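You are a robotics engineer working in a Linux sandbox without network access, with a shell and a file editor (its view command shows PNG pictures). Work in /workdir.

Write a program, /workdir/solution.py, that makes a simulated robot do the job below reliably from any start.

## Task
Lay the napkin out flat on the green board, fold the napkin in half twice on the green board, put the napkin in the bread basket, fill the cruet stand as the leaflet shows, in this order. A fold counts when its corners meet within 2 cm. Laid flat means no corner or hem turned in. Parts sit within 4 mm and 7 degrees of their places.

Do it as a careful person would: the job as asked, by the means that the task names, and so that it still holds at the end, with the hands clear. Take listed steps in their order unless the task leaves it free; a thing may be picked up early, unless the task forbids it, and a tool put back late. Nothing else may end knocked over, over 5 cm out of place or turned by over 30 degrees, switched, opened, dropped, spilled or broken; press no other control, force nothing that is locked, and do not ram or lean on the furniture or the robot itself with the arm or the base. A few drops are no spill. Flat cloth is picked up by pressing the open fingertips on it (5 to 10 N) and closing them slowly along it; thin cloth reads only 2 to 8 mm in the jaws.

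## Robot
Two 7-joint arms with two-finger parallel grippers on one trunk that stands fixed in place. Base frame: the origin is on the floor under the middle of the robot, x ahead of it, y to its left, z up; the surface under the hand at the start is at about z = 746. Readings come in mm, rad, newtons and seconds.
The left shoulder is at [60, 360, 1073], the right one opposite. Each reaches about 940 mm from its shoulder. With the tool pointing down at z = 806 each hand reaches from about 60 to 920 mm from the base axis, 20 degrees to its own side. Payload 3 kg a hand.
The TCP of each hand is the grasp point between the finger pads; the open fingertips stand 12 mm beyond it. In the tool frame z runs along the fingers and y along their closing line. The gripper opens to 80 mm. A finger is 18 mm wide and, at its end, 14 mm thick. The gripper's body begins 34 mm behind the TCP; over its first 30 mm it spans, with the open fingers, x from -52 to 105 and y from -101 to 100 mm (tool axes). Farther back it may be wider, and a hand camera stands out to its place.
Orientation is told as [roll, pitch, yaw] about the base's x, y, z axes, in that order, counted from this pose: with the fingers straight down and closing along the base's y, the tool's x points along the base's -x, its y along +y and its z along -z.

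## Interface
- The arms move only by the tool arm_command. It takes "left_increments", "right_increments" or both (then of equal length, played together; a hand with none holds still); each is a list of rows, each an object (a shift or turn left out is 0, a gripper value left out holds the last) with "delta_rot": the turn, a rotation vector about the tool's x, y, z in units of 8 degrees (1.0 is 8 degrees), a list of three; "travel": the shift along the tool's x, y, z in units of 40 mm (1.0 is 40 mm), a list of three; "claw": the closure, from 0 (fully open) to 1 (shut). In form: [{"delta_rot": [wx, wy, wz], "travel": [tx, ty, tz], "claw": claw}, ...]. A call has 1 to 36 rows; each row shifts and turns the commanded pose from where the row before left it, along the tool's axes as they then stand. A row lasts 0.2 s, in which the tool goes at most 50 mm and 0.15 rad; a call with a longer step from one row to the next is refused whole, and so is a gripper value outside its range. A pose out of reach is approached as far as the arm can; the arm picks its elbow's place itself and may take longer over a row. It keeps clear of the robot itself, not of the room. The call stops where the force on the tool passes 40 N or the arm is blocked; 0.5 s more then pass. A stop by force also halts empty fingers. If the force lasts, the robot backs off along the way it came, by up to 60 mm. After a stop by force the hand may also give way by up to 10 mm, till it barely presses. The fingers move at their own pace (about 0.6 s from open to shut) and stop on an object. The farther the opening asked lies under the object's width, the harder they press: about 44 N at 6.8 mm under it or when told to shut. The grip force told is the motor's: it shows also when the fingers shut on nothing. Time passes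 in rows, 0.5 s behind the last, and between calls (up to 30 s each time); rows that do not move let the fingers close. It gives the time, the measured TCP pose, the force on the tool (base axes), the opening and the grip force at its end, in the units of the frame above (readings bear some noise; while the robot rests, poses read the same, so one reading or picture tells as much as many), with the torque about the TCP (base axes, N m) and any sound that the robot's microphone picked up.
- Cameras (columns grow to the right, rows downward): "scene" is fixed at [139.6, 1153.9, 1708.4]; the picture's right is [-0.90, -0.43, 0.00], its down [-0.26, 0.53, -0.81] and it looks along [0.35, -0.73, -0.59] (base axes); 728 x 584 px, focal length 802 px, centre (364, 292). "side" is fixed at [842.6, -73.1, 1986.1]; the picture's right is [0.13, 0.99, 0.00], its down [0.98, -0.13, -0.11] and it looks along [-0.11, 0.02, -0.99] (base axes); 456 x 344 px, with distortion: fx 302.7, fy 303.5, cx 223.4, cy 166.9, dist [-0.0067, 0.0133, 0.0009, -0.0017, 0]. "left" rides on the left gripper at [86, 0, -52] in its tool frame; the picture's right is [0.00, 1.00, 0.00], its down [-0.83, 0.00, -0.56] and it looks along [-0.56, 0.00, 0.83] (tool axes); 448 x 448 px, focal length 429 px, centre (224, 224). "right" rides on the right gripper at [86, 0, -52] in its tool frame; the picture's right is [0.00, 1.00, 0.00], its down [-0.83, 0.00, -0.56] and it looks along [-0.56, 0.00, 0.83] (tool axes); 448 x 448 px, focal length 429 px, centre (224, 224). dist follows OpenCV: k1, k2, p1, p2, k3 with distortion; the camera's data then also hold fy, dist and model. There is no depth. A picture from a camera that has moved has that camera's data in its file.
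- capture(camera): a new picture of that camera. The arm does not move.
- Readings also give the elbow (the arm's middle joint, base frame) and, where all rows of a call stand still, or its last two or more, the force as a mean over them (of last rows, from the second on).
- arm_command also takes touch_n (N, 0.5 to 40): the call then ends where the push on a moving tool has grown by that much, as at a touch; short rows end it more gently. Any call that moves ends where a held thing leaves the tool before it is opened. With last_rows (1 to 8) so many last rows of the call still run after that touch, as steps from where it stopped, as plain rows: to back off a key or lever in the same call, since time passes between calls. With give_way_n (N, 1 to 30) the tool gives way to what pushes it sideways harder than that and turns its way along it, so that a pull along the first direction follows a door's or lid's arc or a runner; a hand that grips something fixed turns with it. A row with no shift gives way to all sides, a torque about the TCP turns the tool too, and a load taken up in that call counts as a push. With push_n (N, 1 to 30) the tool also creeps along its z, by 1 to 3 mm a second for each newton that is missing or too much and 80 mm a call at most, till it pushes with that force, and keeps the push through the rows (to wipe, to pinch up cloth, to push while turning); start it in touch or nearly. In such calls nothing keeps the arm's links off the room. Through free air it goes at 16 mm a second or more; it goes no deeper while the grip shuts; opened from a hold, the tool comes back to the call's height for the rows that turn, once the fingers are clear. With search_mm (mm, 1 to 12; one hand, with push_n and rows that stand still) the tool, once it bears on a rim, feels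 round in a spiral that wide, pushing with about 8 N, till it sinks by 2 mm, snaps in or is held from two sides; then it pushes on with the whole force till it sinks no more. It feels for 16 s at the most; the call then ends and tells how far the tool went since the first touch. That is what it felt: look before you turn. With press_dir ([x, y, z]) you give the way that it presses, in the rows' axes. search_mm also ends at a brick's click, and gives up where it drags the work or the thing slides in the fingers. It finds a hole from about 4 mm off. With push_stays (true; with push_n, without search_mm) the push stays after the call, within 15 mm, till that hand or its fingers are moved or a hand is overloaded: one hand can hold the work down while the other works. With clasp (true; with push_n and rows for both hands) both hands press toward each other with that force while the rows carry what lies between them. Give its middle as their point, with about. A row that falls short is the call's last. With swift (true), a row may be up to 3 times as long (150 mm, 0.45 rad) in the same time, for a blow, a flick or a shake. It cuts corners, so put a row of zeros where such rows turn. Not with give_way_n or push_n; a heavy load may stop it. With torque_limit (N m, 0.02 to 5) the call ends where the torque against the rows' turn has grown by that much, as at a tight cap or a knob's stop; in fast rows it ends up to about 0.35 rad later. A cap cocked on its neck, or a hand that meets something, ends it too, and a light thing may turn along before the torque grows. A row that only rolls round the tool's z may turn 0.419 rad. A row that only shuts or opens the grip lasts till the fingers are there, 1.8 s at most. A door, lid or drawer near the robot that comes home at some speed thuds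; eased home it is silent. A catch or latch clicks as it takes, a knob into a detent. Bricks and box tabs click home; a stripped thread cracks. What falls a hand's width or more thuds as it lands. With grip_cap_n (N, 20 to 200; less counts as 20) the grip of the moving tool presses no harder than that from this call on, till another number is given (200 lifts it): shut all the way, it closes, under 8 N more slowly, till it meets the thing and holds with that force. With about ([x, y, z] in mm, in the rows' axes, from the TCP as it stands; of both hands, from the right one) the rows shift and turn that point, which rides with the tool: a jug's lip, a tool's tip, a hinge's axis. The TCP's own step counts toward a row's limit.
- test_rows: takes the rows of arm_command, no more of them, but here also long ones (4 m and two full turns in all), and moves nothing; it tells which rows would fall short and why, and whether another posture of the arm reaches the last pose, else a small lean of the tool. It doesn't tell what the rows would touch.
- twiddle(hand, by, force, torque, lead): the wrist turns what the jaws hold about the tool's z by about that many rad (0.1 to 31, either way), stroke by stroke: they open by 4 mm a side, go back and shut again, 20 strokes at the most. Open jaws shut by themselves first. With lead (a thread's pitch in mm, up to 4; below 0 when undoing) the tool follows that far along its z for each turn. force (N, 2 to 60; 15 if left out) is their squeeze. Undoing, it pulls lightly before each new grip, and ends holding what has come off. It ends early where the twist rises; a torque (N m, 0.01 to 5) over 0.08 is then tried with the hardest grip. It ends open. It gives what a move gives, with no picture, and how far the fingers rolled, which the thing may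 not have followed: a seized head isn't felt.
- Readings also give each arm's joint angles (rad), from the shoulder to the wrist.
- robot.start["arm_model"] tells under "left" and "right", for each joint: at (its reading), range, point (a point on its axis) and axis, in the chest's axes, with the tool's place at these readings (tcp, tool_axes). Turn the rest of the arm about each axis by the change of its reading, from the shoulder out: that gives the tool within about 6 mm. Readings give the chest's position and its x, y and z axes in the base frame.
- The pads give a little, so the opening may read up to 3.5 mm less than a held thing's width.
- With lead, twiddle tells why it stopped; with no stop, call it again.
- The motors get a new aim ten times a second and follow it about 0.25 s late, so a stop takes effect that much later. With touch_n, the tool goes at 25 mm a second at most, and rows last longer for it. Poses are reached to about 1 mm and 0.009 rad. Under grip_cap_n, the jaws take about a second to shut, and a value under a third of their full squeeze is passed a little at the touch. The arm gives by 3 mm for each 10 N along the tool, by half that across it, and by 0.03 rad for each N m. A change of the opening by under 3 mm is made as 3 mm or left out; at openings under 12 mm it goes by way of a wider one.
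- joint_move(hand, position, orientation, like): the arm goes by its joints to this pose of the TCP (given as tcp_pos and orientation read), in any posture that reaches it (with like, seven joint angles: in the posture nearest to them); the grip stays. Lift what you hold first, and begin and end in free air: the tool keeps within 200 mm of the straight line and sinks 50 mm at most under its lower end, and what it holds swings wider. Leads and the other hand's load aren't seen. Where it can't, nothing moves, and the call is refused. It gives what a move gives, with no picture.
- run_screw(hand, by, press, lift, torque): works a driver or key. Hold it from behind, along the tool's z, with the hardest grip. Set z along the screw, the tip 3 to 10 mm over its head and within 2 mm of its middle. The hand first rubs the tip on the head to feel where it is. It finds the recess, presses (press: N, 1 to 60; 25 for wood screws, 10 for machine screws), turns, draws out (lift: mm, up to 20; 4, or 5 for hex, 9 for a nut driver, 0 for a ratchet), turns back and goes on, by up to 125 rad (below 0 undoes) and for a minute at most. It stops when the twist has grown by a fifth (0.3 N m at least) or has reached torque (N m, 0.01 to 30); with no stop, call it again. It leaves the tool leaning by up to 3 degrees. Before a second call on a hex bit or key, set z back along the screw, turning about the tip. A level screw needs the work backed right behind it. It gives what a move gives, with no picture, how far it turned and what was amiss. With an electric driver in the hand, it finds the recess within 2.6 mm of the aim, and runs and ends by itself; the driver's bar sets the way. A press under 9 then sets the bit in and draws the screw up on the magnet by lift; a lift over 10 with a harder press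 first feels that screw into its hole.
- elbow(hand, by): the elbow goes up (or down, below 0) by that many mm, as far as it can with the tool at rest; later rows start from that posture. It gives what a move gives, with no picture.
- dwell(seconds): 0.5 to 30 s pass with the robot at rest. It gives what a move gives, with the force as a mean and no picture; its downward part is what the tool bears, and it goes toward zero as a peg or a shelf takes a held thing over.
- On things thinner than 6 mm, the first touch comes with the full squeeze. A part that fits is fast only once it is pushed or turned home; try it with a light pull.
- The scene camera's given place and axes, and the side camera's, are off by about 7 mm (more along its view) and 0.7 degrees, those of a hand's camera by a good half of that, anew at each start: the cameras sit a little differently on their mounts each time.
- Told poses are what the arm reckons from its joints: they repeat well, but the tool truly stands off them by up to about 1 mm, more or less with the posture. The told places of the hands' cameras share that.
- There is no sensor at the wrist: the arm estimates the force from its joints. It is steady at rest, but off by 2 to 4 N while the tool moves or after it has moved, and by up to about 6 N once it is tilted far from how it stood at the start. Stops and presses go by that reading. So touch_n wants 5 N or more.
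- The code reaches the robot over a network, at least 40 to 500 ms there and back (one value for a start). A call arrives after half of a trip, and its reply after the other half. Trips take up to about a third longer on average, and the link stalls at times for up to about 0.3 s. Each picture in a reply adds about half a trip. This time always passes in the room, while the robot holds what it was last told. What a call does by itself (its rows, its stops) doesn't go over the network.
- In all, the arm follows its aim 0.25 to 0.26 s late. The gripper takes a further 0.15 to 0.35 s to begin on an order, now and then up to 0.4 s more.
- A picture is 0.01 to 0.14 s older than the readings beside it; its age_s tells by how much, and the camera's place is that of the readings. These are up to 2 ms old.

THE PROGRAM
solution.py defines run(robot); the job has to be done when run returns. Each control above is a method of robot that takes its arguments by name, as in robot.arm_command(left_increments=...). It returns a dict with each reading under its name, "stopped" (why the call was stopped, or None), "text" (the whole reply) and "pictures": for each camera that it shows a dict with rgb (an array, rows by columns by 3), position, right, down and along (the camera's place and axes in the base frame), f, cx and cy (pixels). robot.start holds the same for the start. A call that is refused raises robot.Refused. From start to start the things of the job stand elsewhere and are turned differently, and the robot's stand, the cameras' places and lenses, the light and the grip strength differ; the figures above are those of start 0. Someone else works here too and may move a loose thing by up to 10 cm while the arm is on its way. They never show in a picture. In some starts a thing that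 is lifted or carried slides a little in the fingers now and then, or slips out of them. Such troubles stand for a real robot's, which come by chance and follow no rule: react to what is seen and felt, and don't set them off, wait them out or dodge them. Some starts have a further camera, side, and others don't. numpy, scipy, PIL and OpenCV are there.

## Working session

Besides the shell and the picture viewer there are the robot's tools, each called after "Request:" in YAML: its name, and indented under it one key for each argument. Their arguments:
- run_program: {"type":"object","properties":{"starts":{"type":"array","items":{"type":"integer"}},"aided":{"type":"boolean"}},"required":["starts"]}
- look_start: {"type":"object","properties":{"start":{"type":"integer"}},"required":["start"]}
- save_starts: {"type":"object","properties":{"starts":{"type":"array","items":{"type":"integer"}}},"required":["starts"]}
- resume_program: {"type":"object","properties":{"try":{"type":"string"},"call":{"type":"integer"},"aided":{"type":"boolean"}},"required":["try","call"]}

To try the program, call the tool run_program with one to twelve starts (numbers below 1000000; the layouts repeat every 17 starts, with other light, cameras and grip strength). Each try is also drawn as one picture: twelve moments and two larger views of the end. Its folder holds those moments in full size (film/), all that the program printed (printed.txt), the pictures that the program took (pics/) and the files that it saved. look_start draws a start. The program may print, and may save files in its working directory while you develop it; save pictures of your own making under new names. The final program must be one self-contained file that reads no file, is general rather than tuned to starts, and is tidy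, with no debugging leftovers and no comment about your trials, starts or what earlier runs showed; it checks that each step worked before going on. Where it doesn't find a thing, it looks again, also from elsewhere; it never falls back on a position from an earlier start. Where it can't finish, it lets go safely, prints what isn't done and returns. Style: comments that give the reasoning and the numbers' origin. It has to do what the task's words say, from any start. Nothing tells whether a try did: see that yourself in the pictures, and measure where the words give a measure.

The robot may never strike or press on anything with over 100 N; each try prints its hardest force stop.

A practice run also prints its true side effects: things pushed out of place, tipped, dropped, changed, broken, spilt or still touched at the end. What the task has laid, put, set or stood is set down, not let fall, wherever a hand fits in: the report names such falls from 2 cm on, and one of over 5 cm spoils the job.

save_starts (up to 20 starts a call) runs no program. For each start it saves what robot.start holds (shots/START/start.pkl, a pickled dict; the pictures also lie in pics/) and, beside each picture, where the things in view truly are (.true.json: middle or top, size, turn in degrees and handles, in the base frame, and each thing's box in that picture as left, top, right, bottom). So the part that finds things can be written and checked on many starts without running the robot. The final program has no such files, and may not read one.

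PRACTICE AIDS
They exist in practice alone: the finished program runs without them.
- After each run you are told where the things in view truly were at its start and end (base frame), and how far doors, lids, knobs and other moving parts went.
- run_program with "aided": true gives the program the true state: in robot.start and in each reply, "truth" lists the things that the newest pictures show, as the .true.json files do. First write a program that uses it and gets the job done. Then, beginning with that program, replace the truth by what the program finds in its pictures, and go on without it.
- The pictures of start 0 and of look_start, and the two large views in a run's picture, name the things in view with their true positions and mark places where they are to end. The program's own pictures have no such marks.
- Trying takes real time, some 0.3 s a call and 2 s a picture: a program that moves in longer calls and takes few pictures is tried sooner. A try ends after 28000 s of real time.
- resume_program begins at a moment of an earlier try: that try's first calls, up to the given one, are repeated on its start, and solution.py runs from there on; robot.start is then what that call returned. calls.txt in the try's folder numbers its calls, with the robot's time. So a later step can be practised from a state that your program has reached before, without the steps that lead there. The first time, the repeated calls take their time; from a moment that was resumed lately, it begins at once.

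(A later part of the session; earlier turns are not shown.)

Request:
run_program:
  starts: [55,59,61,67,51,54,60,64]
  aided: true

```text
start 55: the program ran to its end; ended at 976 s after 315 calls; force stops 0; side effects: none; picture: runs/093_start55/film.png
truly, at the start (base frame, mm): napkin middle [497.0, -403.0, 755.0], its own corners [[542.0, -359.0, 741.0], [592.0, -427.0, 747.0], [527.0, -515.0, 741.0], [419.0, -317.0, 741.0]], 31% lying open; green board top [545.0, -60.0, 746.0], turned 90.0 degrees; bread basket top [844.0, -408.0, 745.0], turned -91.0 degrees; cruet stand middle [630.0, 273.0, 796.0], turned -90.0 degrees; oil cruet middle [438.0, 336.0, 810.0], turned 83.0 degrees; chilli oil bottle middle [513.0, 284.0, 789.0], turned -121.0 degrees; vinegar cruet middle [620.0, 450.0, 810.0], turned -85.0 degrees; salt shaker middle [517.0, 190.0, 773.0], turned -171.0 degrees; toothpick holder middle [549.0, 451.0, 771.0], turned -160.0 degrees; pepper shaker middle [424.0, 243.0, 773.0], turned 43.0 degrees; cruet stand leaflet middle [865.0, 140.0, 873.0], turned -87.0 degrees
truly, at the end (base frame, mm): napkin middle [498.0, -107.0, 753.0], its own corners [[462.0, 50.0, 747.0], [536.0, -99.0, 747.0], [513.0, -271.0, 768.0], [504.0, -110.0, 747.0]], 37% lying open; green board top [545.0, -60.0, 746.0], turned 90.0 degrees; bread basket top [852.0, -412.0, 745.0], turned -92.0 degrees; cruet stand middle [630.0, 273.0, 796.0], turned -90.0 degrees; oil cruet middle [438.0, 336.0, 810.0], turned 83.0 degrees; chilli oil bottle middle [513.0, 284.0, 789.0], turned -121.0 degrees; vinegar cruet middle [620.0, 450.0, 810.0], turned -85.0 degrees; salt shaker middle [517.0, 190.0, 773.0], turned -171.0 degrees; toothpick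 holder middle [549.0, 451.0, 771.0], turned -160.0 degrees; pepper shaker middle [424.0, 243.0, 773.0], turned 43.0 degrees

start 59: the program ran to its end; ended at 963 s after 301 calls; force stops 0; side effects: none; picture: runs/093_start59/film.png
truly, at the start (base frame, mm): napkin middle [607.0, -441.0, 756.0], its own corners [[656.0, -416.0, 741.0], [699.0, -469.0, 749.0], [631.0, -557.0, 741.0], [491.0, -367.0, 743.0]], 32% lying open; green board top [695.0, -60.0, 746.0], turned 90.0 degrees; bread basket top [929.0, -409.0, 745.0], turned -94.0 degrees; cruet stand middle [802.0, 292.0, 796.0], turned -20.0 degrees; oil cruet middle [637.0, 192.0, 810.0], turned 117.0 degrees; chilli oil bottle middle [563.0, 221.0, 789.0], turned 70.0 degrees; vinegar cruet middle [582.0, 325.0, 810.0], turned -96.0 degrees; salt shaker middle [635.0, 257.0, 773.0], turned -62.0 degrees; toothpick holder middle [822.0, 442.0, 771.0], turned -64.0 degrees; pepper shaker middle [703.0, 166.0, 773.0], turned -72.0 degrees
truly, at the end (base frame, mm): napkin middle [690.0, -70.0, 756.0], its own corners [[674.0, -282.0, 741.0], [695.0, -105.0, 747.0], [681.0, 157.0, 751.0], [684.0, -59.0, 750.0]], 33% lying open; green board top [695.0, -60.0, 746.0], turned 90.0 degrees; bread basket top [935.0, -421.0, 745.0], turned -93.0 degrees; cruet stand middle [802.0, 292.0, 796.0], turned -20.0 degrees; oil cruet middle [637.0, 192.0, 810.0], turned 117.0 degrees; chilli oil bottle middle [563.0, 221.0, 789.0], turned 70.0 degrees; vinegar cruet middle [582.0, 325.0, 810.0], turned -96.0 degrees; salt shaker middle [635.0, 257.0, 773.0], turned -62.0 degrees; toothpick holder middle [822.0, 442.0, 771.0], turned -64.0 degrees; pepper shaker middle [703.0,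 166.0, 773.0], turned -72.0 degrees

start 61: the program ran to its end; ended at 966 s after 336 calls; force stops 1, the hardest at 40 N; side effects: none; picture: runs/093_start61/film.png
truly, at the start (base frame, mm): napkin middle [404.0, -350.0, 756.0], its own corners [[445.0, -323.0, 741.0], [507.0, -377.0, 742.0], [435.0, -461.0, 741.0], [297.0, -278.0, 741.0]], 28% lying open; green board top [495.0, -10.0, 746.0], turned 90.0 degrees; bread basket top [742.0, -357.0, 745.0], turned -70.0 degrees; cruet stand middle [601.0, 306.0, 796.0], turned 109.0 degrees; oil cruet middle [494.0, 487.0, 810.0], turned 157.0 degrees; chilli oil bottle middle [312.0, 235.0, 789.0], turned -155.0 degrees; vinegar cruet middle [318.0, 295.0, 810.0], turned -21.0 degrees; salt shaker middle [368.0, 222.0, 773.0], turned 136.0 degrees; toothpick holder middle [398.0, 298.0, 771.0], turned -5.0 degrees; pepper shaker middle [375.0, 361.0, 773.0], turned -111.0 degrees; bread basket middle [742.0, -357.0, 760.0], turned -70.0 degrees; cruet stand leaflet middle [807.0, 253.0, 873.0], turned -87.0 degrees
truly, at the end (base frame, mm): napkin middle [449.0, -12.0, 759.0], its own corners [[413.0, -31.0, 747.0], [461.0, -84.0, 774.0], [536.0, 125.0, 747.0], [432.0, -77.0, 759.0]], 27% lying open; green board top [495.0, -10.0, 746.0], turned 90.0 degrees; bread basket top [742.0, -357.0, 745.0], turned -70.0 degrees; cruet stand middle [601.0, 306.0, 796.0], turned 109.0 degrees; oil cruet middle [494.0, 487.0, 810.0], turned 157.0 degrees; chilli oil bottle middle [312.0, 235.0, 789.0], turned -155.0 degrees; vinegar cruet middle [318.0, 295.0, 810.0], turned -21.0 degrees; salt shaker middle [368.0, 222.0, 773.0], turned 136.0 degrees; toothpick holder middle [398.0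, 298.0, 771.0], turned -5.0 degrees; pepper shaker middle [375.0, 361.0, 773.0], turned -111.0 degrees

start 67: the program ran to its end; ended at 954 s after 314 calls; force stops 0; side effects: napkin is still touched; picture: runs/093_start67/film.png
truly, at the start (base frame, mm): napkin middle [571.0, -260.0, 756.0], its own corners [[596.0, -230.0, 741.0], [670.0, -297.0, 741.0], [579.0, -342.0, 741.0], [483.0, -182.0, 741.0]], 28% lying open; green board top [645.0, 90.0, 746.0], turned 90.0 degrees; bread basket top [895.0, -249.0, 745.0], turned -67.0 degrees; cruet stand middle [776.0, 441.0, 796.0], turned -65.0 degrees; oil cruet middle [617.0, 487.0, 810.0], turned -84.0 degrees; chilli oil bottle middle [486.0, 433.0, 789.0], turned -134.0 degrees; vinegar cruet middle [518.0, 325.0, 810.0], turned -37.0 degrees; salt shaker middle [595.0, 378.0, 773.0], turned 79.0 degrees; toothpick holder middle [441.0, 320.0, 771.0], turned 23.0 degrees; pepper shaker middle [642.0, 601.0, 773.0], turned -170.0 degrees
truly, at the end (base frame, mm): napkin middle [621.0, 64.0, 750.0], its own corners [[511.0, -84.0, 747.0], [462.0, 224.0, 748.0], [775.0, 212.0, 747.0], [735.0, -71.0, 755.0]], 81% lying open; green board top [645.0, 90.0, 746.0], turned 90.0 degrees; bread basket top [895.0, -249.0, 745.0], turned -67.0 degrees; cruet stand middle [776.0, 441.0, 796.0], turned -65.0 degrees; oil cruet middle [617.0, 487.0, 810.0], turned -84.0 degrees; chilli oil bottle middle [486.0, 433.0, 789.0], turned -134.0 degrees; vinegar cruet middle [518.0, 325.0, 810.0], turned -37.0 degrees; salt shaker middle [595.0, 378.0, 773.0], turned 79.0 degrees; toothpick holder middle [441.0, 320.0, 771.0], turned 23.0 degrees; pepper shaker middle [642.0, 601.0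, 773.0], turned -170.0 degrees; bread basket middle [895.0, -249.0, 760.0], turned -67.0 degrees

start 51: the program ran to its end; ended at 961 s after 362 calls; force stops 0; side effects: none; picture: runs/093_start51/film.png
truly, at the start (base frame, mm): napkin middle [587.0, -308.0, 758.0], its own corners [[638.0, -294.0, 740.0], [674.0, -344.0, 762.0], [602.0, -391.0, 778.0], [512.0, -215.0, 741.0]], 29% lying open; green board top [645.0, 40.0, 746.0], turned 90.0 degrees; bread basket top [860.0, -351.0, 745.0], turned -89.0 degrees; cruet stand middle [739.0, 482.0, 796.0], turned -112.0 degrees; oil cruet middle [476.0, 279.0, 810.0], turned -132.0 degrees; chilli oil bottle middle [731.0, 284.0, 789.0], turned -150.0 degrees; vinegar cruet middle [606.0, 373.0, 810.0], turned -104.0 degrees; salt shaker middle [603.0, 553.0, 773.0], turned 129.0 degrees; toothpick holder middle [612.0, 479.0, 771.0], turned -154.0 degrees; pepper shaker middle [548.0, 302.0, 773.0], turned 99.0 degrees; bread basket middle [860.0, -351.0, 760.0], turned -89.0 degrees
truly, at the end (base frame, mm): napkin middle [633.0, 26.0, 747.0], its own corners [[464.0, -142.0, 751.0], [470.0, 190.0, 749.0], [793.0, 190.0, 759.0], [786.0, -122.0, 750.0]], 99% lying open; green board top [645.0, 40.0, 746.0], turned 90.0 degrees; bread basket top [860.0, -351.0, 745.0], turned -89.0 degrees; cruet stand middle [739.0, 482.0, 796.0], turned -112.0 degrees; oil cruet middle [476.0, 279.0, 810.0], turned -132.0 degrees; chilli oil bottle middle [731.0, 284.0, 789.0], turned -150.0 degrees; vinegar cruet middle [606.0, 373.0, 810.0], turned -104.0 degrees; salt shaker middle [603.0, 553.0, 773.0], turned 129.0 degrees; toothpick holder middle [612.0, 479.0, 771.0], turned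 -154.0 degrees; pepper shaker middle [548.0, 302.0, 773.0], turned 99.0 degrees

start 54: the program ran to its end; ended at 977 s after 324 calls; force stops 0; side effects: none; picture: runs/093_start54/film.png
truly, at the start (base frame, mm): napkin middle [575.0, -262.0, 759.0], its own corners [[617.0, -230.0, 740.0], [671.0, -297.0, 741.0], [623.0, -358.0, 741.0], [524.0, -200.0, 744.0]], 24% lying open; green board top [645.0, 90.0, 746.0], turned 90.0 degrees; bread basket top [871.0, -301.0, 745.0], turned -78.0 degrees; cruet stand middle [768.0, 439.0, 796.0], turned -4.0 degrees; oil cruet middle [602.0, 547.0, 810.0], turned 98.0 degrees; chilli oil bottle middle [603.0, 362.0, 789.0], turned 160.0 degrees; vinegar cruet middle [742.0, 582.0, 810.0], turned 174.0 degrees; salt shaker middle [548.0, 446.0, 773.0], turned 114.0 degrees; toothpick holder middle [535.0, 340.0, 771.0], turned -51.0 degrees; pepper shaker middle [664.0, 321.0, 773.0], turned -176.0 degrees
truly, at the end (base frame, mm): napkin middle [591.0, 78.0, 751.0], its own corners [[739.0, 256.0, 752.0], [713.0, -49.0, 758.0], [430.0, -68.0, 746.0], [485.0, 160.0, 750.0]], 78% lying open; green board top [645.0, 90.0, 746.0], turned 90.0 degrees; bread basket top [871.0, -301.0, 745.0], turned -78.0 degrees; cruet stand middle [768.0, 439.0, 796.0], turned -4.0 degrees; oil cruet middle [602.0, 547.0, 810.0], turned 98.0 degrees; chilli oil bottle middle [603.0, 362.0, 789.0], turned 160.0 degrees; vinegar cruet middle [742.0, 582.0, 810.0], turned 174.0 degrees; salt shaker middle [548.0, 446.0, 773.0], turned 114.0 degrees; toothpick holder middle [535.0, 340.0, 771.0], turned -51.0 degrees; pepper shaker middle [664.0, 321.0, 773.0], turned -176.0 degrees

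start 60: the program ran to its end; ended at 968 s after 342 calls; force stops 0; side effects: none; picture: runs/093_start60/film.png
truly, at the start (base frame, mm): napkin middle [486.0, -296.0, 758.0], its own corners [[546.0, -254.0, 741.0], [580.0, -345.0, 742.0], [464.0, -397.0, 741.0], [376.0, -181.0, 741.0]], 32% lying open; green board top [545.0, 40.0, 746.0], turned 90.0 degrees; bread basket top [761.0, -322.0, 745.0], turned -93.0 degrees; cruet stand middle [610.0, 370.0, 796.0], turned 86.0 degrees; oil cruet middle [571.0, 596.0, 810.0], turned 175.0 degrees; chilli oil bottle middle [484.0, 508.0, 789.0], turned -106.0 degrees; vinegar cruet middle [476.0, 271.0, 810.0], turned 38.0 degrees; salt shaker middle [479.0, 349.0, 773.0], turned -103.0 degrees; toothpick holder middle [569.0, 509.0, 771.0], turned -124.0 degrees; pepper shaker middle [406.0, 369.0, 773.0], turned 33.0 degrees; bread basket middle [761.0, -322.0, 760.0], turned -93.0 degrees; cruet stand leaflet middle [884.0, 258.0, 873.0], turned -91.0 degrees
truly, at the end (base frame, mm): napkin middle [422.0, 43.0, 754.0], its own corners [[344.0, 158.0, 747.0], [495.0, 175.0, 747.0], [504.0, 23.0, 757.0], [416.0, -82.0, 747.0]], 38% lying open; green board top [545.0, 40.0, 746.0], turned 90.0 degrees; bread basket top [761.0, -322.0, 745.0], turned -93.0 degrees; cruet stand middle [610.0, 370.0, 796.0], turned 86.0 degrees; oil cruet middle [571.0, 596.0, 810.0], turned 175.0 degrees; chilli oil bottle middle [484.0, 508.0, 789.0], turned -106.0 degrees; vinegar cruet middle [476.0, 271.0, 810.0], turned 38.0 degrees; salt shaker middle [479.0, 349.0, 773.0], turned -103.0 degrees; toothpick holder middle [569.0, 509.0, 771.0], turned -124.0 degrees; pepper shaker middle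 [406.0, 369.0, 773.0], turned 33.0 degrees

start 64: the program ran to its end; ended at 967 s after 307 calls; force stops 0; side effects: napkin is still touched; picture: runs/093_start64/film.png
truly, at the start (base frame, mm): napkin middle [546.0, -238.0, 755.0], its own corners [[583.0, -183.0, 741.0], [628.0, -329.0, 741.0], [531.0, -365.0, 741.0], [430.0, -168.0, 741.0]], 36% lying open; green board top [595.0, 90.0, 746.0], turned 90.0 degrees; bread basket top [823.0, -303.0, 745.0], turned -77.0 degrees; cruet stand middle [701.0, 412.0, 796.0], turned -15.0 degrees; oil cruet middle [441.0, 413.0, 810.0], turned -151.0 degrees; chilli oil bottle middle [775.0, 554.0, 789.0], turned -111.0 degrees; vinegar cruet middle [550.0, 389.0, 810.0], turned -152.0 degrees; salt shaker middle [478.0, 319.0, 773.0], turned 144.0 degrees; toothpick holder middle [390.0, 322.0, 771.0], turned -107.0 degrees; pepper shaker middle [565.0, 469.0, 773.0], turned 9.0 degrees; bread basket middle [823.0, -303.0, 760.0], turned -77.0 degrees
truly, at the end (base frame, mm): napkin middle [583.0, 87.0, 757.0], its own corners [[575.0, -13.0, 749.0], [592.0, 239.0, 747.0], [686.0, 178.0, 760.0], [588.0, -57.0, 750.0]], 44% lying open; green board top [595.0, 90.0, 746.0], turned 90.0 degrees; bread basket top [823.0, -303.0, 745.0], turned -77.0 degrees; cruet stand middle [701.0, 412.0, 796.0], turned -15.0 degrees; oil cruet middle [441.0, 413.0, 810.0], turned -151.0 degrees; chilli oil bottle middle [775.0, 554.0, 789.0], turned -111.0 degrees; vinegar cruet middle [550.0, 389.0, 810.0], turned -152.0 degrees; salt shaker middle [478.0, 319.0, 773.0], turned 144.0 degrees; toothpick holder middle [390.0, 322.0, 771.0], turned -107.0 degrees; pepper shaker middle [565.0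, 469.0, 773.0], turned 9.0 degrees; bread basket middle [823.0, -303.0, 760.0], turned -77.0 degrees
```

```bash
cd /workdir && cat dev/log.sh && for s in 55 59 61 67; do echo "=== $s"; grep -E "^(t |hem|folded|scoop|moved|in basket|GIVEUP|DONE|span|play|press|  !!|smooth|  true)" runs/093_start$s/debug.txt | cut -c1-170 | awk '{print}' | head -0; grep -cE "^t " runs/093_start$s/debug.txt; done; grep -vE "^(  snap|MOUNTS)" runs/093_start51/debug.txt | cut -c1-200
```

```text
#!/bin/bash
cd /workdir; for d in runs/$1*; do echo "== $d"; grep -v "snap\|^basket\|^play stopped in row .* the force on the tool ch" $d/debug.txt | sed -E 's/ -?0\.00 -?0\.00\]/]/g; s/ None\]/]/g; s/the force on the tool passed its limit at/FORCE/; s/^(span [0-9]+ \S+).*/\1/' | awk '/^span/{s=s" "$2"/"$3;next}{if(s)print "span"s;s="";print}' | cut -c1-${2:-150}; done
=== 55
23
=== 59
21
=== 61
27
=== 67
23
basket [860 -351] 1.04 [123 123]
edge -244 [-1.90 -0.80 0.00] stopped in row 9 (right hand): the force on the tool changed by as much as was asked; the commanded pose now lies on the row's line, as far along as the tool got
t 80 area 0.27 [] [[0.78 1] [0.72 1] [0.61 1] [0.53 None]] 
take 46 11 {right:[[512 -215] 0.78 [528 -250 754 24.0 0.00 0.00] 2.10]}
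trail right [545 -340 776 180 0.00 0.00]
t 114 area 0.34 [right] [[0.71 1] [0.62 0] [0.55 None] [0.45 None]] 
take 46 11 {left:[[615 -116] 0.62 [588 -149 760 -67 3.2 -7.4] 2.10]}
span 180 5.2 [1.90 2.10]
play stopped in row 8 (left hand): the force on the tool changed  [] {left:[647 113 1076 -0.69 -0.18 -0.40] right:[644 -93 1076 136 -0.12 0.28]}
span 207 9.0 [2.20 2.10]
lay 1 {right:[510 -73 764 135 0.00 0.00] left:[510 124 764 0.01 0.00 0.00]}
t 152 area 0.34 [] [[0.63 1] [0.62 0] [0.57 None] [0.52 None]] 
take 46 11 {right:[[698 110] 0.62 [667 87 760 126 -0.00 0.00] 2.90]}
trail right [545 -340 776 0.01 0.00 0.00]
t 184 area 0.36 [right] [[0.87 2] [0.55 None] [0.52 None]] 
take 46 11 {left:[[586 56] 0.87 [580 18.0 760 -189 -0.00 0.00] 1.90]}
span 307 3.9 [1.90 2.90]
play stopped in row 21 (right hand): the force on the tool change [] {left:[646 209 1076 -180 0.11 -0.12] right:[645 -189 1076 0.17 -0.17 0.06]}
span 398 9.6 [1.90 2.90]
lay 1 {right:[510 -242 764 0.01 0.00 0.00] left:[510 145 764 -180 7.8 7.8]}
play no clear way [{left:[646 204 1076 -180 0.11 -0.12] right:[645 -184 1076 0.17 -0.17 0.06]} {right:[830 -242 1090 0.01 5.9 0.91] left:[830 145 1090 -180 11.6 -3.2]} {right:[805 -242 1040 0.01 0.00 
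t 223 area 0.31 [] [[0.58 None] [0.56 None] [0.55 None] [0.49 None]] 
take 46 11 {right:[[693 -30] 0.58 [655 -26.0 760 84 0.00 0.00] 2.10]}
trail right [545 -340 776 0.01 0.00 0.00]
t 254 area 0.22 [right] [[0.66 0] [0.58 None] [0.50 None] [0.48 None]] 
take 46 11 {left:[[496 -123] 0.47 [523 -156 760 -112 -3.1 -7.4] 1.90]}
span 173 2.90 [1.90 2.10]
play stopped in row 12 (right hand): the force on the tool change [] {left:[645 117 1076 -90 -0.11 0.12] right:[644 -100 1076 -45 0.12 0.20]}
span 217 10.3 [1.90 2.10]
lay 1 {right:[510 -78 764 -45 0.00 0.00] left:[510 129 764 -90 0.00 0.00]}
t 297 area 0.46 [] [[0.75 2] [0.58 None] [0.49 None] [0.43 None]] 
take 46 11 {left:[[495 140] 0.49 [487 103 760 -12.1 0.00 -0.00] 2.10] right:[[716 -16.4] 0.75 [678 -18.7 760 94 -0.00 0.00] 0.00]}
play None [right] {left:[478 79 779 -12.2 -0.64 0.84] right:[659 -26.7 778 93 0.13 -0.28]}
  !! 119 row 2 (right hand): the arm was blocked [] sw [8 -7]
t 318 area 0.27 [left] [[0.58 None] [0.58 None] [0.37 None] [0.31 None]] 
take 56 11 {right:[[697 -19.4] 0.58 [654 -38 760 138 -0.00 0.00] 1.90]}
span 208 -0.40 [2.10 1.90]
play stopped in row 6 (right hand): the force on the tool changed [] {left:[643 123 1078 -45 0.36 -0.20] right:[645 -103 1077 90 -0.17 0.11]}
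span 226 5.9 [2.10 1.90]
lay -1 {left:[760 133 764 -45 0.00 0.00] right:[760 -83 764 90 0.00 0.00]}
t 355 area 0.76 [] [[0.80 0] [0.48 None] [0.42 None] [0.38 None]] 
take 46 11 {left:[[483 164] 0.80 [515 144 760 58 0.00 0.00] 1.90] right:[[580 -75] 0.38 [604 -46 760 141 -0.00 0.00] 2.10]}
span 179 -2.20 [1.80 2.10]
play stopped in row 7 (left hand): the force on the tool changed  [] {left:[646 114 1077 45 0.04 0.12] right:[646 -92 1076 135 0.00 0.00]}
span 206 3.00 [1.80 2.10]
play stopped in row 9 (left hand): the force on the tool changed  [] {left:[645 129 1077 45 0.00 0.00] right:[646 -109 1077 135 0.08 0.08]}
span 238 5.0 [1.80 2.10]
lay 1 {left:[510 139 764 45 0.00 0.00] right:[510 -89 764 135 0.00 0.00]}
t 397 area 0.84 [] [[0.83 1] [0.58 None] [0.58 None] [0.44 None]] [[326 309 316 274] [[11.0 26.3 13.2 5.8] 12.4]]
take 46 11 {left:[[479 141] 0.58 [505 113 760 -136 -0.00 -0.00] 2.20] right:[[477 -161] 0.83 [497 -128 760 -31 0.00 -0.00] 2.10]}
span 209 1.10 [2.20 2.10]
play stopped in row 9 (left hand): the force on the tool changed  [] {left:[645 130 1077 -135 0.24 -0.08] right:[644 -112 1076 -45 0.12 0.28]}
span 242 7.7 [2.40 2.10]
lay 1 {left:[510 141 764 -135 0.00 0.00] right:[510 -91 764 -45 0.00 0.00]}
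t 444 area 0.96 [] [[0.87 1] [0.73 2] [0.46 None] [0.44 None]] [[313 323 338 338] [[22.0 12.1 4.5 2.03] 3.4]]
take 46 11 {left:[[462 -128] 0.87 [489 -101 760 -45 5.7 -5.7] 2.10] right:[[797 -109] 0.73 [770 -82 760 45 -5.6 -5.7] 1.80]}
  !! 174 row 1 (left hand): the arm was blocked (arm near the other arm) [] sw [4 -8]
play stopped in row 1 (left hand): the arm was blocked (arm near  [] {left:[504 -90 761 -46 5.4 -6.1] right:[756 -66 761 46 -4.5 -5.1]}
  !! 175 row 1 (left hand): the arm was blocked (arm near the other arm) [] sw [3 -8]
play stopped in row 1 (left hand): the arm was blocked (arm near  [] {left:[504 -89 761 -46 5.3 -6.3] right:[755 -66 760 46 -4.6 -5.1]}
  !! 178  [left (row 1: the arm would meet the other arm; short by 11.0 mm a] sw [3 -8]
t 480 area 0.94 [] [[0.61 2] [0.53 None] [0.46 None] [0.43 None]] [[324 326 331 329] [[19.3 6.7 21.9 14.2] 7.5]]
slide [620 45] [635 20.3] -4.0 [right]
t 498 area 0.95 [] [[0.67 2] [0.57 None] [0.48 None] [0.47 None]] [[318 324 335 339] [[15.8 4.2 20.0 12.4] 6.3]]
take 46 11 {left:[[775 186] 0.48 [749 157 760 -42 -5.9 5.4] 2.90] right:[[802 -129] 0.67 [771 -107 760 54 0.00 0.00] 0.00]}
play None [right] {left:[734 145 776 -42 -5.7 4.7] right:[752 -92 776 54 -0.17 -0.52]}
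t 518 area 0.75 [left] [[0.57 None] [0.55 None] [0.52 None]] 
take 56 11 {right:[[793 -123] 0.57 [762 -93 760 47 0.00 0.00] 2.40]}
span 220 4.5 [2.90 2.40]
play stopped in row 6 (left hand): the force on the tool changed  [] {left:[643 129 1076 -45 0.16 -0.16] right:[647 -108 1077 45 -0.20 0.37]}
span 237 9.2 [2.90 2.40]
lay -1 {left:[760 139 764 -45 0.00 0.00] right:[760 -88 764 45 0.00 0.00]}
t 558 area 0.93 [] [[0.68 0] [0.67 1] [0.58 None] [0.46 None]] [[314 331 319 332] [[18.9 2.88 12.4 8.4] 3.4]]
take 46 11 {left:[[506 189] 0.68 [533 161 760 53 4.8 6.4] 0.00] right:[[505 -134] 0.67 [534 -110 760 -50 0.00 -0.00] 2.10]}
play None [left] {left:[552 149 780 53 4.6 6.3] right:[551 -95 780 -50 0.77 -0.92]}
t 586 area 0.74 [right] [[0.61 2] [0.54 None] [0.46 None]] 
take 56 11 {left:[[525 177] 0.54 [561 150 760 70 0.00 0.00] 2.20]}
span 237 0.30 [2.20 2.10]
play stopped in row 7 (left hand): the force on the tool changed  [] {left:[646 141 1076 75 -0.07 -0.28] right:[645 -118 1074 -45 -0.20 -0.20]}
span 259 6.0 [2.20 2.10]
lay 1 {right:[510 -104 764 -45 0.00 0.00] left:[510 145 764 75 0.00 0.00]}
t 634 area 0.95 [] [[0.76 1] [0.70 2] [0.57 None] [0.47 None]] [[314 327 337 333] [[26.2 10.9 6.9 6.8] 4.3]]
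take 46 11 {left:[[455 -129] 0.76 [480 -101 760 -42 6.0 -5.3] 2.20] right:[[786 -105] 0.70 [758 -80 760 49 -5.3 -6.0] 1.80]}
span 238 1.30 [2.10 1.80]
play stopped in row 7 (left hand): the force on the tool changed  [] {left:[646 143 1074 -135 -0.36 -0.20] right:[645 -119 1075 -45 0.12 -0.12]}
span 262 6.1 [2.10 1.80]
lay 1 {left:[510 145 764 -135 0.00 0.00] right:[510 -107 764 -45 0.00 0.00]}
t 680 area 0.99 [] [[0.80 2] [0.77 0] [0.75 1] [0.45 None]] [[335 340 335 326] [[1.87 8.8 4.6 20.5] 3.5]]
smooth [782 -122] 19 0.06
t 699 area 0.99 [] [[0.78 1] [0.78 0] [0.76 2] [0.48 None]] [[333 336 337 330] [[1.99 7.0 3.6 21.2] 1.99]]
smooth [782 -126] 19 0.05
t 716 area 0.99 [] [[0.78 1] [0.78 2] [0.77 0] [0.48 None]] [[334 336 335 330] [[2.59 7.0 4.0 19.5] 2.23]]
take 46 11 {left:[[468 187] 0.78 [494 160 760 -135 5.7 5.6] 2.10] right:[[462 -146] 0.78 [489 -119 760 -45 0.00 -0.00] 1.90]}
span 237 3.7 [2.10 1.90]
play stopped in row 7 (left hand): the force on the tool changed  [] {left:[644 141 1078 -135 0.36 0.20] right:[643 -120 1077 -45 0.49 -0.08]}
span 261 7.9 [2.10 1.90]
lay 1 {left:[510 145 764 -135 0.00 0.00] right:[510 -105 764 -45 0.00 0.00]}
t 763 area 1.00 [] [[0.80 0] [0.80 1] [0.73 2] [0.44 None]] [[334 338 336 329] [[1.72 6.3 1.75 19.9] 2.15]]
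smooth [783 -126] 19 0.05
t 781 area 1.00 [] [[0.83 1] [0.79 0] [0.74 2] [0.48 None]] [[334 336 338 334] [[2.79 3.8 1.52 21.2] 2.10]]
smooth [786 -129] 17 0.06
t 800 area 0.99 [] [[0.81 1] [0.81 0] [0.73 2] [0.45 None]] [[334 336 334 331] [[2.38 4.8 1.86 25.2] 1.99]]
take 46 11 {left:[[468 185] 0.81 [495 158 760 -135 5.7 5.6] 2.10] right:[[464 -151] 0.73 [491 -125 760 -45 0.00 -0.00] 1.90]}
span 237 2.20 [2.10 1.90]
play stopped in row 8 (left hand): the force on the tool changed  [] {left:[643 142 1073 -135 0.12 0.28] right:[644 -121 1077 -45 0.08 0.08]}
span 263 5.9 [2.10 1.90]
lay 1 {left:[510 145 764 -135 0.00 0.00] right:[510 -108 764 -45 0.00 0.00]}
t 849 area 1.00 [] [[0.81 1] [0.79 0] [0.72 2] [0.44 None]] [[333 338 336 331] [[2.24 4.6 2.65 23.0] 2.81]]
smooth [776 -129] 19 0.01
t 866 area 1.00 [] [[0.83 1] [0.81 0] [0.71 2] [0.48 None]] [[332 335 336 333] [[1.73 3.1 0.91 23.1] 1.29]]
smooth [778 -132] 16 0.02
t 885 area 1.00 [] [[0.84 1] [0.79 0] [0.73 2] [0.48 None]] [[332 334 338 333] [[2.35 2.88 1.74 22.5] 1.57]]
unwind right [360 -500 1090 0.00 0.00 0.00] [-0.44 -0.71 0.01 2.67 0.01 1.18 -0.44] [0.40 0.30 0.10 -0.17 0.12 0.34]
take 46 11 {left:[[467 183] 0.84 [494 157 760 -135 5.6 5.7] 2.10] right:[[461 -152] 0.73 [489 -126 760 -46 0.00 -0.00] 1.90]}
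span 237 1.30 [2.10 1.90]
play stopped in row 6 (left hand): the force on the tool changed  [] {left:[643 138 1071 -135 -0.00 0.16] right:[644 -119 1077 -45 0.20 0.20]}
span 257 3.3 [2.10 1.90]
play stopped in row 3 (left hand): the force on the tool changed  [] {left:[643 140 1072 -135 -0.08 0.08] right:[644 -120 1076 -45 0.20 0.20]}
span 260 6.7 [2.10 1.90]
lay 1 {left:[510 145 764 -135 0.00 0.00] right:[510 -105 764 -45 0.00 0.00]}
t 944 area 1.01 [] [[0.82 1] [0.79 0] [0.77 2] [0.53 None]] [[335 340 336 330] [[0.60 6.2 0.73 18.5] 2.33]]
smooth [785 -125] 18 0.04
GIVEUP Late()
```

```bash
cd /workdir && for s in 55 59 61; do echo "=== $s"; grep -vE "^(  snap|MOUNTS|basket|edge|lay|play stopped in row .* the force on the tool ch)" runs/093_start$s/debug.txt | sed -E 's/ -?0\.00 -?0\.00\]/]/g; s/ None\]/]/g; s/^(span [0-9]+ \S+).*/\1/' | awk '/^span/{s=s" "$2"/"$3;next}{if(s)print "span"s;s="";print}' | cut -c1-130; done
```

```text
=== 55
t 90 area 0.29 [] [[0.73 1] [0.69 0] [0.53] [0.44]] 
take 46 11 {right:[[525 -514] 0.69 [502 -485 754 39] 1.90]}
trail right [495 -440 776 0.12]
t 125 area 0.28 [right] [[0.87 1] [0.79 2] [0.58] [0.49]] 
take 46 11 {left:[[426 -168] 0.87 [452 -196 760 -136] 2.90]}
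span 229/0.50 247/6.3
t 170 area 0.48 [] [[0.85 2] [0.76 0] [0.58] [0.51]] 
take 46 11 {left:[[365 81] 0.58 [392 53 760 54] 3.2] right:[[380 -246] 0.76 [392 -210 760 -18.9] 1.90]}
t 204 area 0.37 [right] [[0.82 2] [0.53] [0.52] [0.44]] 
take 56 11 {left:[[358 23.1] 0.53 [396 3.5 760 -117 -3.6 -7.1] 2.70]}
span 183/0.49 192/5.8
t 248 area 0.41 [] [[0.71 1] [0.66 2] [0.58] [0.38]] 
take 46 11 {right:[[370 -218] 0.71 [389 -185 760 -30] 2.10]}
trail right [495 -440 776 0.12]
t 283 area 0.32 [right] [[0.58] [0.53] [0.49] [0.40]] 
take 46 11 {left:[[596 -69] 0.49 [580 -104 760 -205] 5.7]}
span 294/0.29 352/5.3
play no clear way [{left:[544 81 1076 -135 0.04 -0.20] right:[546 -261 1076 -45 -0.36 -0.20]} {right:[730 -297 1090 0.12] left:[72
t 325 area 0.30 [] [[0.58] [0.57] [0.49] [0.45]] 
take 46 11 {right:[[448 -266] 0.58 [478 -243 760 -53] 2.10]}
trail right [495 -440 776 0.12]
t 361 area 0.25 [right] [[0.76 1] [0.51] [0.44] [0.41]] 
take 46 11 {left:[[465 -72] 0.41 [497 -92 760 -122] 12.3]}
span 307/2.70 384/8.6
play no clear way [{left:[544 96 1077 -180 0.00 -0.34] right:[546 -278 1074 0.11 -0.52 0.11]} {right:[730 -328 1090 0.12] left:[72
t 422 area 0.28 [] [[0.88 1] [0.44] [0.44] [0.43]] 
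take 46 11 {right:[[558 -61] 0.88 [522 -73 760 108] 2.30]}
trail right [495 -440 776 0.12]
t 454 area 0.43 [right] [[0.50] [0.47] [0.32]] 
take 46 11 {left:[[515 -73] 0.47 [507 -110 760 -193] 2.30]}
span 277/1.30 381/7.7
play no clear way [{left:[545 96 1076 -135 0.08 0.08] right:[544 -276 1076 -45 0.12 -0.04]} {right:[730 -326 1090 0.12] left:[729 
t 502 area 0.42 [] [[0.57] [0.52] [0.45] [0.43]] 
take 46 11 {right:[[474 -271] 0.57 [498 -242 760 -39] 2.30]}
trail right [495 -440 776 0.12]
t 538 area 0.45 [right] [[0.62 1] [0.53] [0.46]] 
take 46 11 {left:[[436 -85] 0.53 [432 -122 760 -186] 2.30]}
span 272/3.6 333/9.6
t 584 area 0.56 [] [[0.51] [0.51] [0.48] [0.42]] 
take 46 11 {right:[[591 -81] 0.51 [553 -80 760 89] 2.10]}
trail right [495 -440 776 0.12]
  !! 194  [left (row 27: the arm would meet the other arm; short by 24.0 mm ] sw [1 -7]
t 616 area 0.34 [right] [[0.89 0] [0.72 1] [0.58] [0.57]] 
take 46 11 {left:[[478 -63] 0.89 [479 -101 760 -178] 1.90]}
span 287/-0.70 370/4.5
play no clear way [{left:[542 90 1076 -135 0.28 -0.28] right:[545 -270 1076 -45 0.20 0.04]} {right:[730 -314 1090 0.12] left:[729 
t 659 area 0.27 [] [[0.42] [0.42] [0.41] [0.41]] 
take 46 11 {right:[[565 7.8] 0.42 [536 -16.8 760 130] 2.70]}
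trail right [495 -440 776 0.12]
  !! 219  [left (row 27: the arm would meet the other arm; short by 26.0 mm ] sw [1 -6]
t 692 area 0.12 [right] [[0.49] [0.41] [0.40] [0.38]] 
unwind right [372 -110 1205 180 34 -0.00] [1.25 -0.80 -0.31 2.53 -0.80 1.15 -1.89] [0.22 -0.33 0.12 0.02 -0.09 -0.19]
t 726 area 0.27 [] [[0.73 0] [0.58] [0.53] [0.51]] 
take 46 11 {right:[[617 -97] 0.73 [579 -96 760 88] 0.00]}
play None [right] {right:[555 -94 780 88 -0.10 0.58]}
t 748 area 0.28 [] [[0.73 0] [0.53] [0.52] [0.51]] 
take 56 11 {right:[[619 -91] 0.73 [577 -99 760 109] 2.10]}
trail right [495 -440 776 15.1]
  !! 249  [left (row 27: the arm would meet the other arm; short by 16.0 mm ] sw [2 -5]
t 780 area 0.29 [right] [[0.62 0] [0.58] [0.54] [0.53]] 
take 46 11 {left:[[568 -113] 0.53 [541 -140 760 -44] 2.70]}
span 255/3.4 334/9.9
t 827 area 0.31 [] [[0.58] [0.54] [0.54] [0.48]] 
take 46 11 {right:[[695 -224] 0.54 [657 -220 760 83] 2.90]}
trail right [495 -440 776 0.12]
  !! 273  [left (row 27: the arm would meet the other arm; short by 22.0 mm ] sw [1 -7]
t 860 area 0.16 [right] [[0.58] [0.57] [0.47] [0.42]] 
  !! 275  [left (row 5: the arm would meet the other arm; short by 9.0 mm an] sw [10 -7]
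press stopped the left hand fell short by 224 mm {left:[579 -193 760 -213]}
  !! 277  [left (row 1: the arm would meet the other arm; short by 38.0 mm a] sw [9 -7]
  !! 278  [left (row 1: the arm would meet the other arm; short by 39.0 mm a] sw [9 -7]
  !! 279  [left (row 1: the arm would meet the other arm; short by 36.0 mm a] sw [9 -7]
  !! 280  [left (row 1: the arm would meet the other arm; short by 32.0 mm a] sw [9 -7]
t 889 area 0.23 [] [[0.55] [0.47] [0.46] [0.44]] 
take 46 11 {right:[[413 -457] 0.55 [450 -449 754 -78] 1.70]}
trail right [495 -440 776 0.12]
t 928 area 0.26 [right] [[0.46] [0.39] [0.38]] 
take 46 11 {left:[[550 -47] 0.46 [540 -84 760 -196] 1.70]}
span 307/2.20 398/10.5
play no clear way [{left:[544 104 1076 -180 -0.17 -0.11] right:[543 -284 1077 0.29 0.06 0.06]} {right:[730 -343 1090 0.12] left:[7
GIVEUP Late()
=== 59
t 96 area 0.30 [] [[0.72 0] [0.71 1] [0.51] [0.51]] 
take 46 11 {right:[[629 -560] 0.72 [606 -531 754 38] 2.40]}
trail right [594 -441 776 -0.14]
t 134 area 0.36 [right] [[0.86 2] [0.65 1] [0.53]] 
take 46 11 {left:[[627 -31] 0.86 [621 -68 760 -189] 2.00]}
span 321/-1.60 411/4.7
play no clear way [{left:[695 109 1076 -180 0.29 -0.00] right:[694 -293 1076 -0.23 0.17 -0.00]} {right:[879 -358 1090 -0.14 18.0 0
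t 192 area 0.27 [] [[0.82 1] [0.52] [0.50] [0.44]] 
take 46 11 {right:[[747 -89] 0.82 [711 -101 760 108] 2.40]}
trail right [594 -441 776 -0.14]
t 224 area 0.20 [right] [[0.78 1] [0.71 1] [0.71 0] [0.58]] 
  !! 75  [left (row 4: the arm would meet the other arm; short by 4.0 mm an] sw [13 -5]
press stopped the left hand fell short by 246 mm {left:[596 -210 760 -221]}
  !! 78  [left (row 1: the arm would meet the other arm; short by 24.0 mm a] sw [5 -5]
  !! 79  [left (row 1: the arm would meet the other arm; short by 37.0 mm a] sw [5 -5]
  !! 80  [left (row 1: the arm would meet the other arm; short by 26.0 mm a] sw [5 -5]
  !! 81  [left (row 1: the arm would meet the other arm; short by 22.0 mm a] sw [5 -5]
t 257 area 0.30 [] [[0.71 1] [0.66 1] [0.53] [0.52]] 
take 56 11 {right:[[611 -174] 0.71 [604 -217 760 171] 2.40]}
trail right [594 -441 776 -0.14]
t 290 area 0.22 [right] [[0.58] [0.58] [0.55] [0.40]] 
take 46 11 {left:[[666 -171] 0.58 [632 -188 760 -64 3.6 -7.2] 6.1]}
span 238/-1.50 286/5.4
t 337 area 0.45 [] [[0.93 0] [0.76 2] [0.56] [0.55]] 
take 46 11 {right:[[653 -42] 0.93 [690 -51 760 78] 2.40]}
trail right [594 -441 776 180]
t 372 area 0.17 [right] [[0.61 1] [0.58] [0.50] [0.45]] 
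take 46 11 {left:[[635 -200] 0.61 [600 -215 760 -67] 6.5]}
span 218/-3.2 408/10.7
play no clear way [{left:[694 106 1077 -45 -0.16 -0.73] right:[695 -292 1077 200 0.17 0.37]} {right:[879 -355 1090 180 18.0 0.11] 
t 439 area 0.23 [] [[0.48] [0.45] [0.44] [0.42]] 
take 46 11 {right:[[697 -11.0] 0.44 [661 -21.3 760 106] 3.4]}
trail right [594 -441 776 -0.14]
t 474 area 0.17 [right] [[0.81 1] [0.75 0] [0.56] [0.56]] 
unwind right [525 -110 1204 180 34 -0.18] [1.06 -0.41 -0.44 2.27 -0.70 0.85 -2.15] [0.10 0.40 0.40 -0.28 0.06 -0.32]
t 522 area 0.22 [] [[0.84 1] [0.49] [0.46] [0.42]] 
take 46 11 {right:[[606 -44] 0.84 [595 -80 760 163] 3.7]}
trail right [594 -441 776 -0.14]
t 557 area 0.30 [right] [[0.68 1] [0.58] [0.51] [0.34]] 
  !! 176  [left (row 22: the arm would meet the other arm; short by 10.0 mm ] sw [7 -4]
press stopped the left hand fell short by 141 mm {left:[565 -222 760 48]}
  !! 177  [left (row 3: the arm would meet the other arm; short by 18.0 mm a] sw [48 -4]
  !! 178  [left (row 11: the arm would meet the other arm; short by 7.0 mm a] sw [50 -4]
  !! 180  [left (row 1: the arm would meet the other arm; short by 7.0 mm an] sw [15 -4]
  !! 182  [left (row 1: the arm would meet the other arm; short by 11.0 mm a] sw [2 -4]
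  !! 183  [left (row 1: the arm would meet the other arm; short by 6.0 mm an] sw [2 -4]
t 594 area 0.45 [] [[0.58] [0.48] [0.47] [0.46]] 
take 46 11 {right:[[671 -431] 0.48 [639 -411 754 58] 3.7]}
trail right [594 -441 776 -0.14]
t 630 area 0.24 [right] [[0.76 1] [0.53] [0.52] [0.45]] 
take 46 11 {left:[[556 -179] 0.76 [581 -208 760 -140] 2.70]}
span 216/-2.40 261/5.5
t 679 area 0.42 [] [[0.72 0] [0.71 0] [0.45] [0.44]] 
take 46 11 {left:[[545 67] 0.44 [570 38 760 -140] 4.4] right:[[498 -268] 0.71 [521 -238 760 -36] 2.70]}
t 709 area 0.29 [right] [[0.67 0] [0.48] [0.39]] 
take 56 11 {left:[[573 75] 0.48 [570 32 760 -184] 2.70]}
span 225/-2.11 288/3.8
t 757 area 0.40 [] [[0.65 1] [0.53] [0.49] [0.46]] 
take 46 11 {right:[[734 -59] 0.65 [696 -63 760 96] 2.40]}
trail right [594 -441 776 -0.14]
t 790 area 0.37 [right] [[0.78 2] [0.57] [0.32]] 
take 46 11 {left:[[650 -48] 0.78 [640 -85 760 -194] 2.00]}
span 304/-3.4 401/4.0
play no clear way [{left:[697 104 1077 -180 -0.17 0.40] right:[694 -287 1075 0.00 -0.11 0.00]} {right:[879 -348 1090 -0.14 18.0 0.
t 833 area 0.24 [] [[0.47] [0.42] [0.41] [0.38]] 
take 46 11 {right:[[636 37] 0.47 [648 0.62 760 18.4] 1.70]}
trail right [594 -441 776 180]
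t 869 area 0.25 [right] [[0.55] [0.52]] 
  !! 281  [left (row 13: the arm is stretched; short by 0.0 mm and 0.0 rad)] sw [-160 3]
take 46 11 {left:[[691 -109] 0.52 [697 -146 761 -170 15.8 2.64] 5.8]}
  !! 282 row 2 (left hand): the held thing left the tool [] sw [13 3]
play stopped in row 2 (left hand): the held thing left the tool;  [] {left:[703 -166 764 -171 15.3 2.26]}
span 264/-1.90 364/-1.70
trail left [595 59 776 -180 0.00 22.0]
t 913 area 0.21 [left] [[0.77 2] [0.48] [0.47] [0.45]] 
take 46 11 {right:[[509 -223] 0.77 [547 -219 760 -84] 2.00]}
span 246/-2.20 411/4.8
play no clear way [{left:[695 110 1076 -135 -0.12 -0.12] right:[697 -291 1075 -45 -0.28 -0.12]} {left:[880 43 1090 -180 34 -13.0] 
  !! 297 row 3 (left hand): the held thing left the tool [] sw [5 1]
GIVEUP Late()
=== 61
  !! 24  [left (row 19: the arm would meet the other arm; short by 2.0 mm a] sw [10 7]
t 93 area 0.27 [] [[0.83 1] [0.69 0] [0.52] [0.48]] 
  !! 41 row 6 (right hand): the force on the tool passed its limit at 40 N  [] sw [9 11]
press stopped stopped in row 6 (right hand): the force on the tool passed its limit  {right:[321 -309 755 36 -12.9 -9.5]}
t 113 area 0.27 [] [[0.83 1] [0.70 0] [0.56] [0.48]] 
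take 46 11 {right:[[433 -463] 0.70 [420 -427 754 20.4] 0.00]}
play None [right] {right:[412 -407 774 20.7 -0.77 0.57]}
t 137 area 0.26 [] [[0.83 1] [0.71 0] [0.56] [0.56]] 
take 56 11 {right:[[440 -451] 0.71 [412 -418 754 40] 3.1]}
trail right [495 -390 776 -0.13]
  !! 63  [left (row 27: the arm would meet the other arm; short by 5.0 mm a] sw [-2 -10]
t 175 area 0.31 [right] [[0.79 1] [0.73 2] [0.58] [0.44]] 
  !! 65  [left (row 3: the arm would meet the other arm; short by 29.0 mm a] sw [0 -10]
press stopped the left hand fell short by 317 mm {left:[427 -165 760 -121]}
  !! 67  [left (row 1: the arm would meet the other arm; short by 19.0 mm a] sw [-2 -10]
t 181 area 0.31 [right] [[0.78 1] [0.56] [0.43]] 
  !! 69  [left (row 2: the arm would meet the other arm; short by 20.0 mm a] sw [0 -10]
press stopped the left hand fell short by 316 mm {left:[432 -168 760 -121]}
  !! 70  [left (row 3: the arm would meet the other arm; short by 3.0 mm an] sw [-1 -10]
  !! 71  [left (row 1: the arm would meet the other arm; short by 16.0 mm a] sw [-1 -10]
  !! 72  [left (row 1: the arm would meet the other arm; short by 25.0 mm a] sw [-1 -10]
  !! 73  [left (row 1: the arm would meet the other arm; short by 8.0 mm an] sw [-1 -10]
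t 188 area 0.27 [right] [[0.77 1] [0.42]] 
  !! 75  [left (row 2: the arm would meet the other arm; short by 24.0 mm a] sw [0 -10]
press stopped the left hand fell short by 317 mm {left:[435 -164 760 -107]}
  !! 76  [left (row 3: the arm would meet the other arm; short by 18.0 mm a] sw [-1 -10]
  !! 77  [left (row 1: the arm would meet the other arm; short by 14.0 mm a] sw [-1 -10]
  !! 78  [left (row 1: the arm would meet the other arm; short by 28.0 mm a] sw [-1 -10]
  !! 79  [left (row 1: the arm would meet the other arm; short by 8.0 mm an] sw [-1 -10]
  !! 80  [left (row 1: the arm would meet the other arm; short by 28.0 mm a] sw [-1 -10]
unwind right [360 -500 1090 0.00] [-0.44 -0.71 0.00 2.67 0.00 1.18 -0.43] [0.10 -0.10 0.10 -0.11]
t 226 area 0.39 [] [[0.83 1] [0.76 0] [0.72 2] [0.52]] 
take 56 11 {left:[[395 -141] 0.83 [431 -164 760 -123] 2.20] right:[[530 -415] 0.76 [505 -383 754 57] 3.4]}
span 193/9.3 193/9.8
t 285 area 0.29 [] [[0.69 2] [0.63 1] [0.57] [0.50]] 
take 46 11 {right:[[591 72] 0.69 [560 50 760 125] 3.3]}
trail right [495 -390 776 -0.13]
t 318 area 0.29 [right] [[0.91 0] [0.48] [0.45] [0.43]] 
take 46 11 {left:[[486 -70] 0.91 [480 -107 760 -189] 0.00]}
play None [left] {left:[478 -130 778 -188 0.41 0.05]}
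  !! 124  [left (row 3: the arm would meet the other arm; short by 32.0 mm a] sw [2 -2]
  !! 125  [left (row 1: the arm would meet the other arm; short by 43.0 mm a] sw [2 -2]
  !! 126  [left (row 1: the arm would meet the other arm; short by 42.0 mm a] sw [2 -2]
  !! 127  [left (row 1: the arm would meet the other arm; short by 42.0 mm a] sw [2 -2]
t 364 area 0.40 [] [[0.82 1] [0.81 0] [0.50] [0.46]] 
take 56 11 {left:[[488 -75] 0.81 [482 -118 760 -7.7] 12.0] right:[[608 -374] 0.82 [582 -340 754 9.6 7.9 1.33] 2.50]}
span 197/0.90 226/0.30 303/2.90
trail right [495 -390 776 -45]
t 411 area 0.50 [right] [[0.57] [0.46] [0.45] [0.42]] 
take 46 11 {left:[[494 -23.6] 0.57 [502 -61 760 -168] 2.00]}
span 276/0.50 387/9.0
play no clear way [{left:[496 148 1077 -135 -0.16 -0.24] right:[498 -230 1076 -65 -0.02 0.31]} {right:[681 -283 1090 -45] left:[68
t 455 area 0.34 [] [[0.51] [0.50] [0.48] [0.44]] 
take 46 11 {right:[[470 118] 0.51 [468 80 760 176] 9.7]}
trail right [495 -390 776 -0.13]
t 488 area 0.24 [right] [[0.69 2] [0.56] [0.49]] 
  !! 174  [left (row 6: the arm would meet the other arm; short by 43.0 mm a] sw [7 -6]
press stopped the left hand fell short by 173 mm {left:[439 -135 760 -145]}
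  !! 176  [left (row 1: the arm would meet the other arm; short by 25.0 mm a] sw [4 -6]
  !! 177  [left (row 1: the arm would meet the other arm; short by 36.0 mm a] sw [4 -6]
  !! 178  [left (row 1: the arm would meet the other arm; short by 21.0 mm a] sw [4 -6]
  !! 179  [left (row 1: the arm would meet the other arm; short by 37.0 mm a] sw [4 -6]
t 525 area 0.37 [] [[0.62 2] [0.52] [0.48] [0.45]] 
take 46 11 {right:[[587 -161] 0.62 [564 -191 760 142] 1.90]}
trail right [495 -390 776 -0.13]
t 559 area 0.37 [right] [[0.86 0] [0.57] [0.56] [0.49]] 
take 46 11 {left:[[457 -18.1] 0.86 [451 -56 760 -189] 0.00]}
play None [left] {left:[448 -78 779 -189 0.24 -0.33]}
t 577 area 0.34 [right] [[0.70 0] [0.58] [0.56] [0.53]] 
take 56 11 {left:[[442 -41] 0.70 [438 -84 760 -195] 8.8]}
span 256/0.50 367/6.3
play no clear way [{left:[497 138 1077 -138 -0.08 0.09] right:[497 -218 1076 -45 -0.12 0.28]} {right:[681 -262 1090 -0.13] left:[6
t 623 area 0.28 [] [[0.64 0] [0.53] [0.49] [0.47]] 
take 46 11 {right:[[403 123] 0.64 [429 95 760 42] 0.00]}
play None [right] {right:[445 78 780 42 -0.60 -0.53]}
t 646 area 0.29 [] [[0.74 0] [0.62 0] [0.48] [0.46]] 
take 56 11 {left:[[409 133] 0.74 [437 100 760 49] 2.10] right:[[414 -174] 0.44 [451 -169 760 98] 3.6]}
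t 673 area 0.17 [left] [[0.43] [0.37] [0.34] [0.33]] 
take 56 11 {right:[[512 -178] 0.43 [481 -160 760 61] 3.2]}
t 701 area 0.21 [left] [[0.47] [0.43] [0.34]] 
trail left [447 110 776 14.9 0.00 22.0]
play no clear way [{left:[479 -106 1093 32]} {left:[445 -410 1218 14.9 18.8 -38]} {left:[445 -360 1168 14.9 11.3 -21.2]} {left:[44
t 727 area 0.31 [] [[0.64 0] [0.51] [0.46] [0.44]] 
take 46 11 {left:[[400 99] 0.64 [437 88 760 -107 2.28 7.7] 2.90] right:[[422 -221] 0.51 [446 -192 760 -40] 8.7]}
t 757 area 0.20 [right] [[0.81 0] [0.54] [0.34]] 
take 56 11 {left:[[471 147] 0.81 [475 100 761 -150 13.8 8.0] 2.60]}
span 239/1.50 331/8.0
play no clear way [{left:[497 121 1076 -90 -0.06 -0.40] right:[495 -200 1075 -45 -0.08 0.08]} {right:[681 -226 1090 -45] left:[682
t 799 area 0.25 [] [[0.58] [0.53] [0.50] [0.45]] 
take 46 11 {right:[[442 -229] 0.58 [431 -191 760 35] 2.10]}
trail right [495 -390 776 29.9]
t 834 area 0.21 [right] [[0.81 0] [0.51] [0.39] [0.39]] 
take 46 11 {left:[[509 -57] 0.81 [509 -95 760 -180] 0.00]}
play None [left] {left:[509 -118 779 -180 -0.69 0.00]}
  !! 300  [left (row 8: the arm would meet the other arm; short by 35.0 mm a] sw [4 0]
  !! 301  [left (row 1: the arm would meet the other arm; short by 26.0 mm a] sw [4 0]
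t 855 area 0.20 [right] [[0.83 0] [0.48] [0.45] [0.39]] 
take 56 11 {left:[[514 -59] 0.83 [508 -101 760 -188] 10.1]}
span 237/0.20 286/3.7
t 901 area 0.40 [] [[0.67 1] [0.62 1] [0.50] [0.44]] 
take 46 11 {right:[[526 -97] 0.67 [490 -84 760 71] 3.3]}
trail right [495 -390 776 -0.13]
t 934 area 0.19 [right] [[0.58] [0.58] [0.55] [0.31]] 
unwind right [324 -60 1205 180 34 -0.00] [1.17 -0.71 -0.09 2.50 -0.65 1.14 -1.83] [-0.23 -0.34 -0.28 -0.03 -0.09 -0.17]
GIVEUP Late()
```

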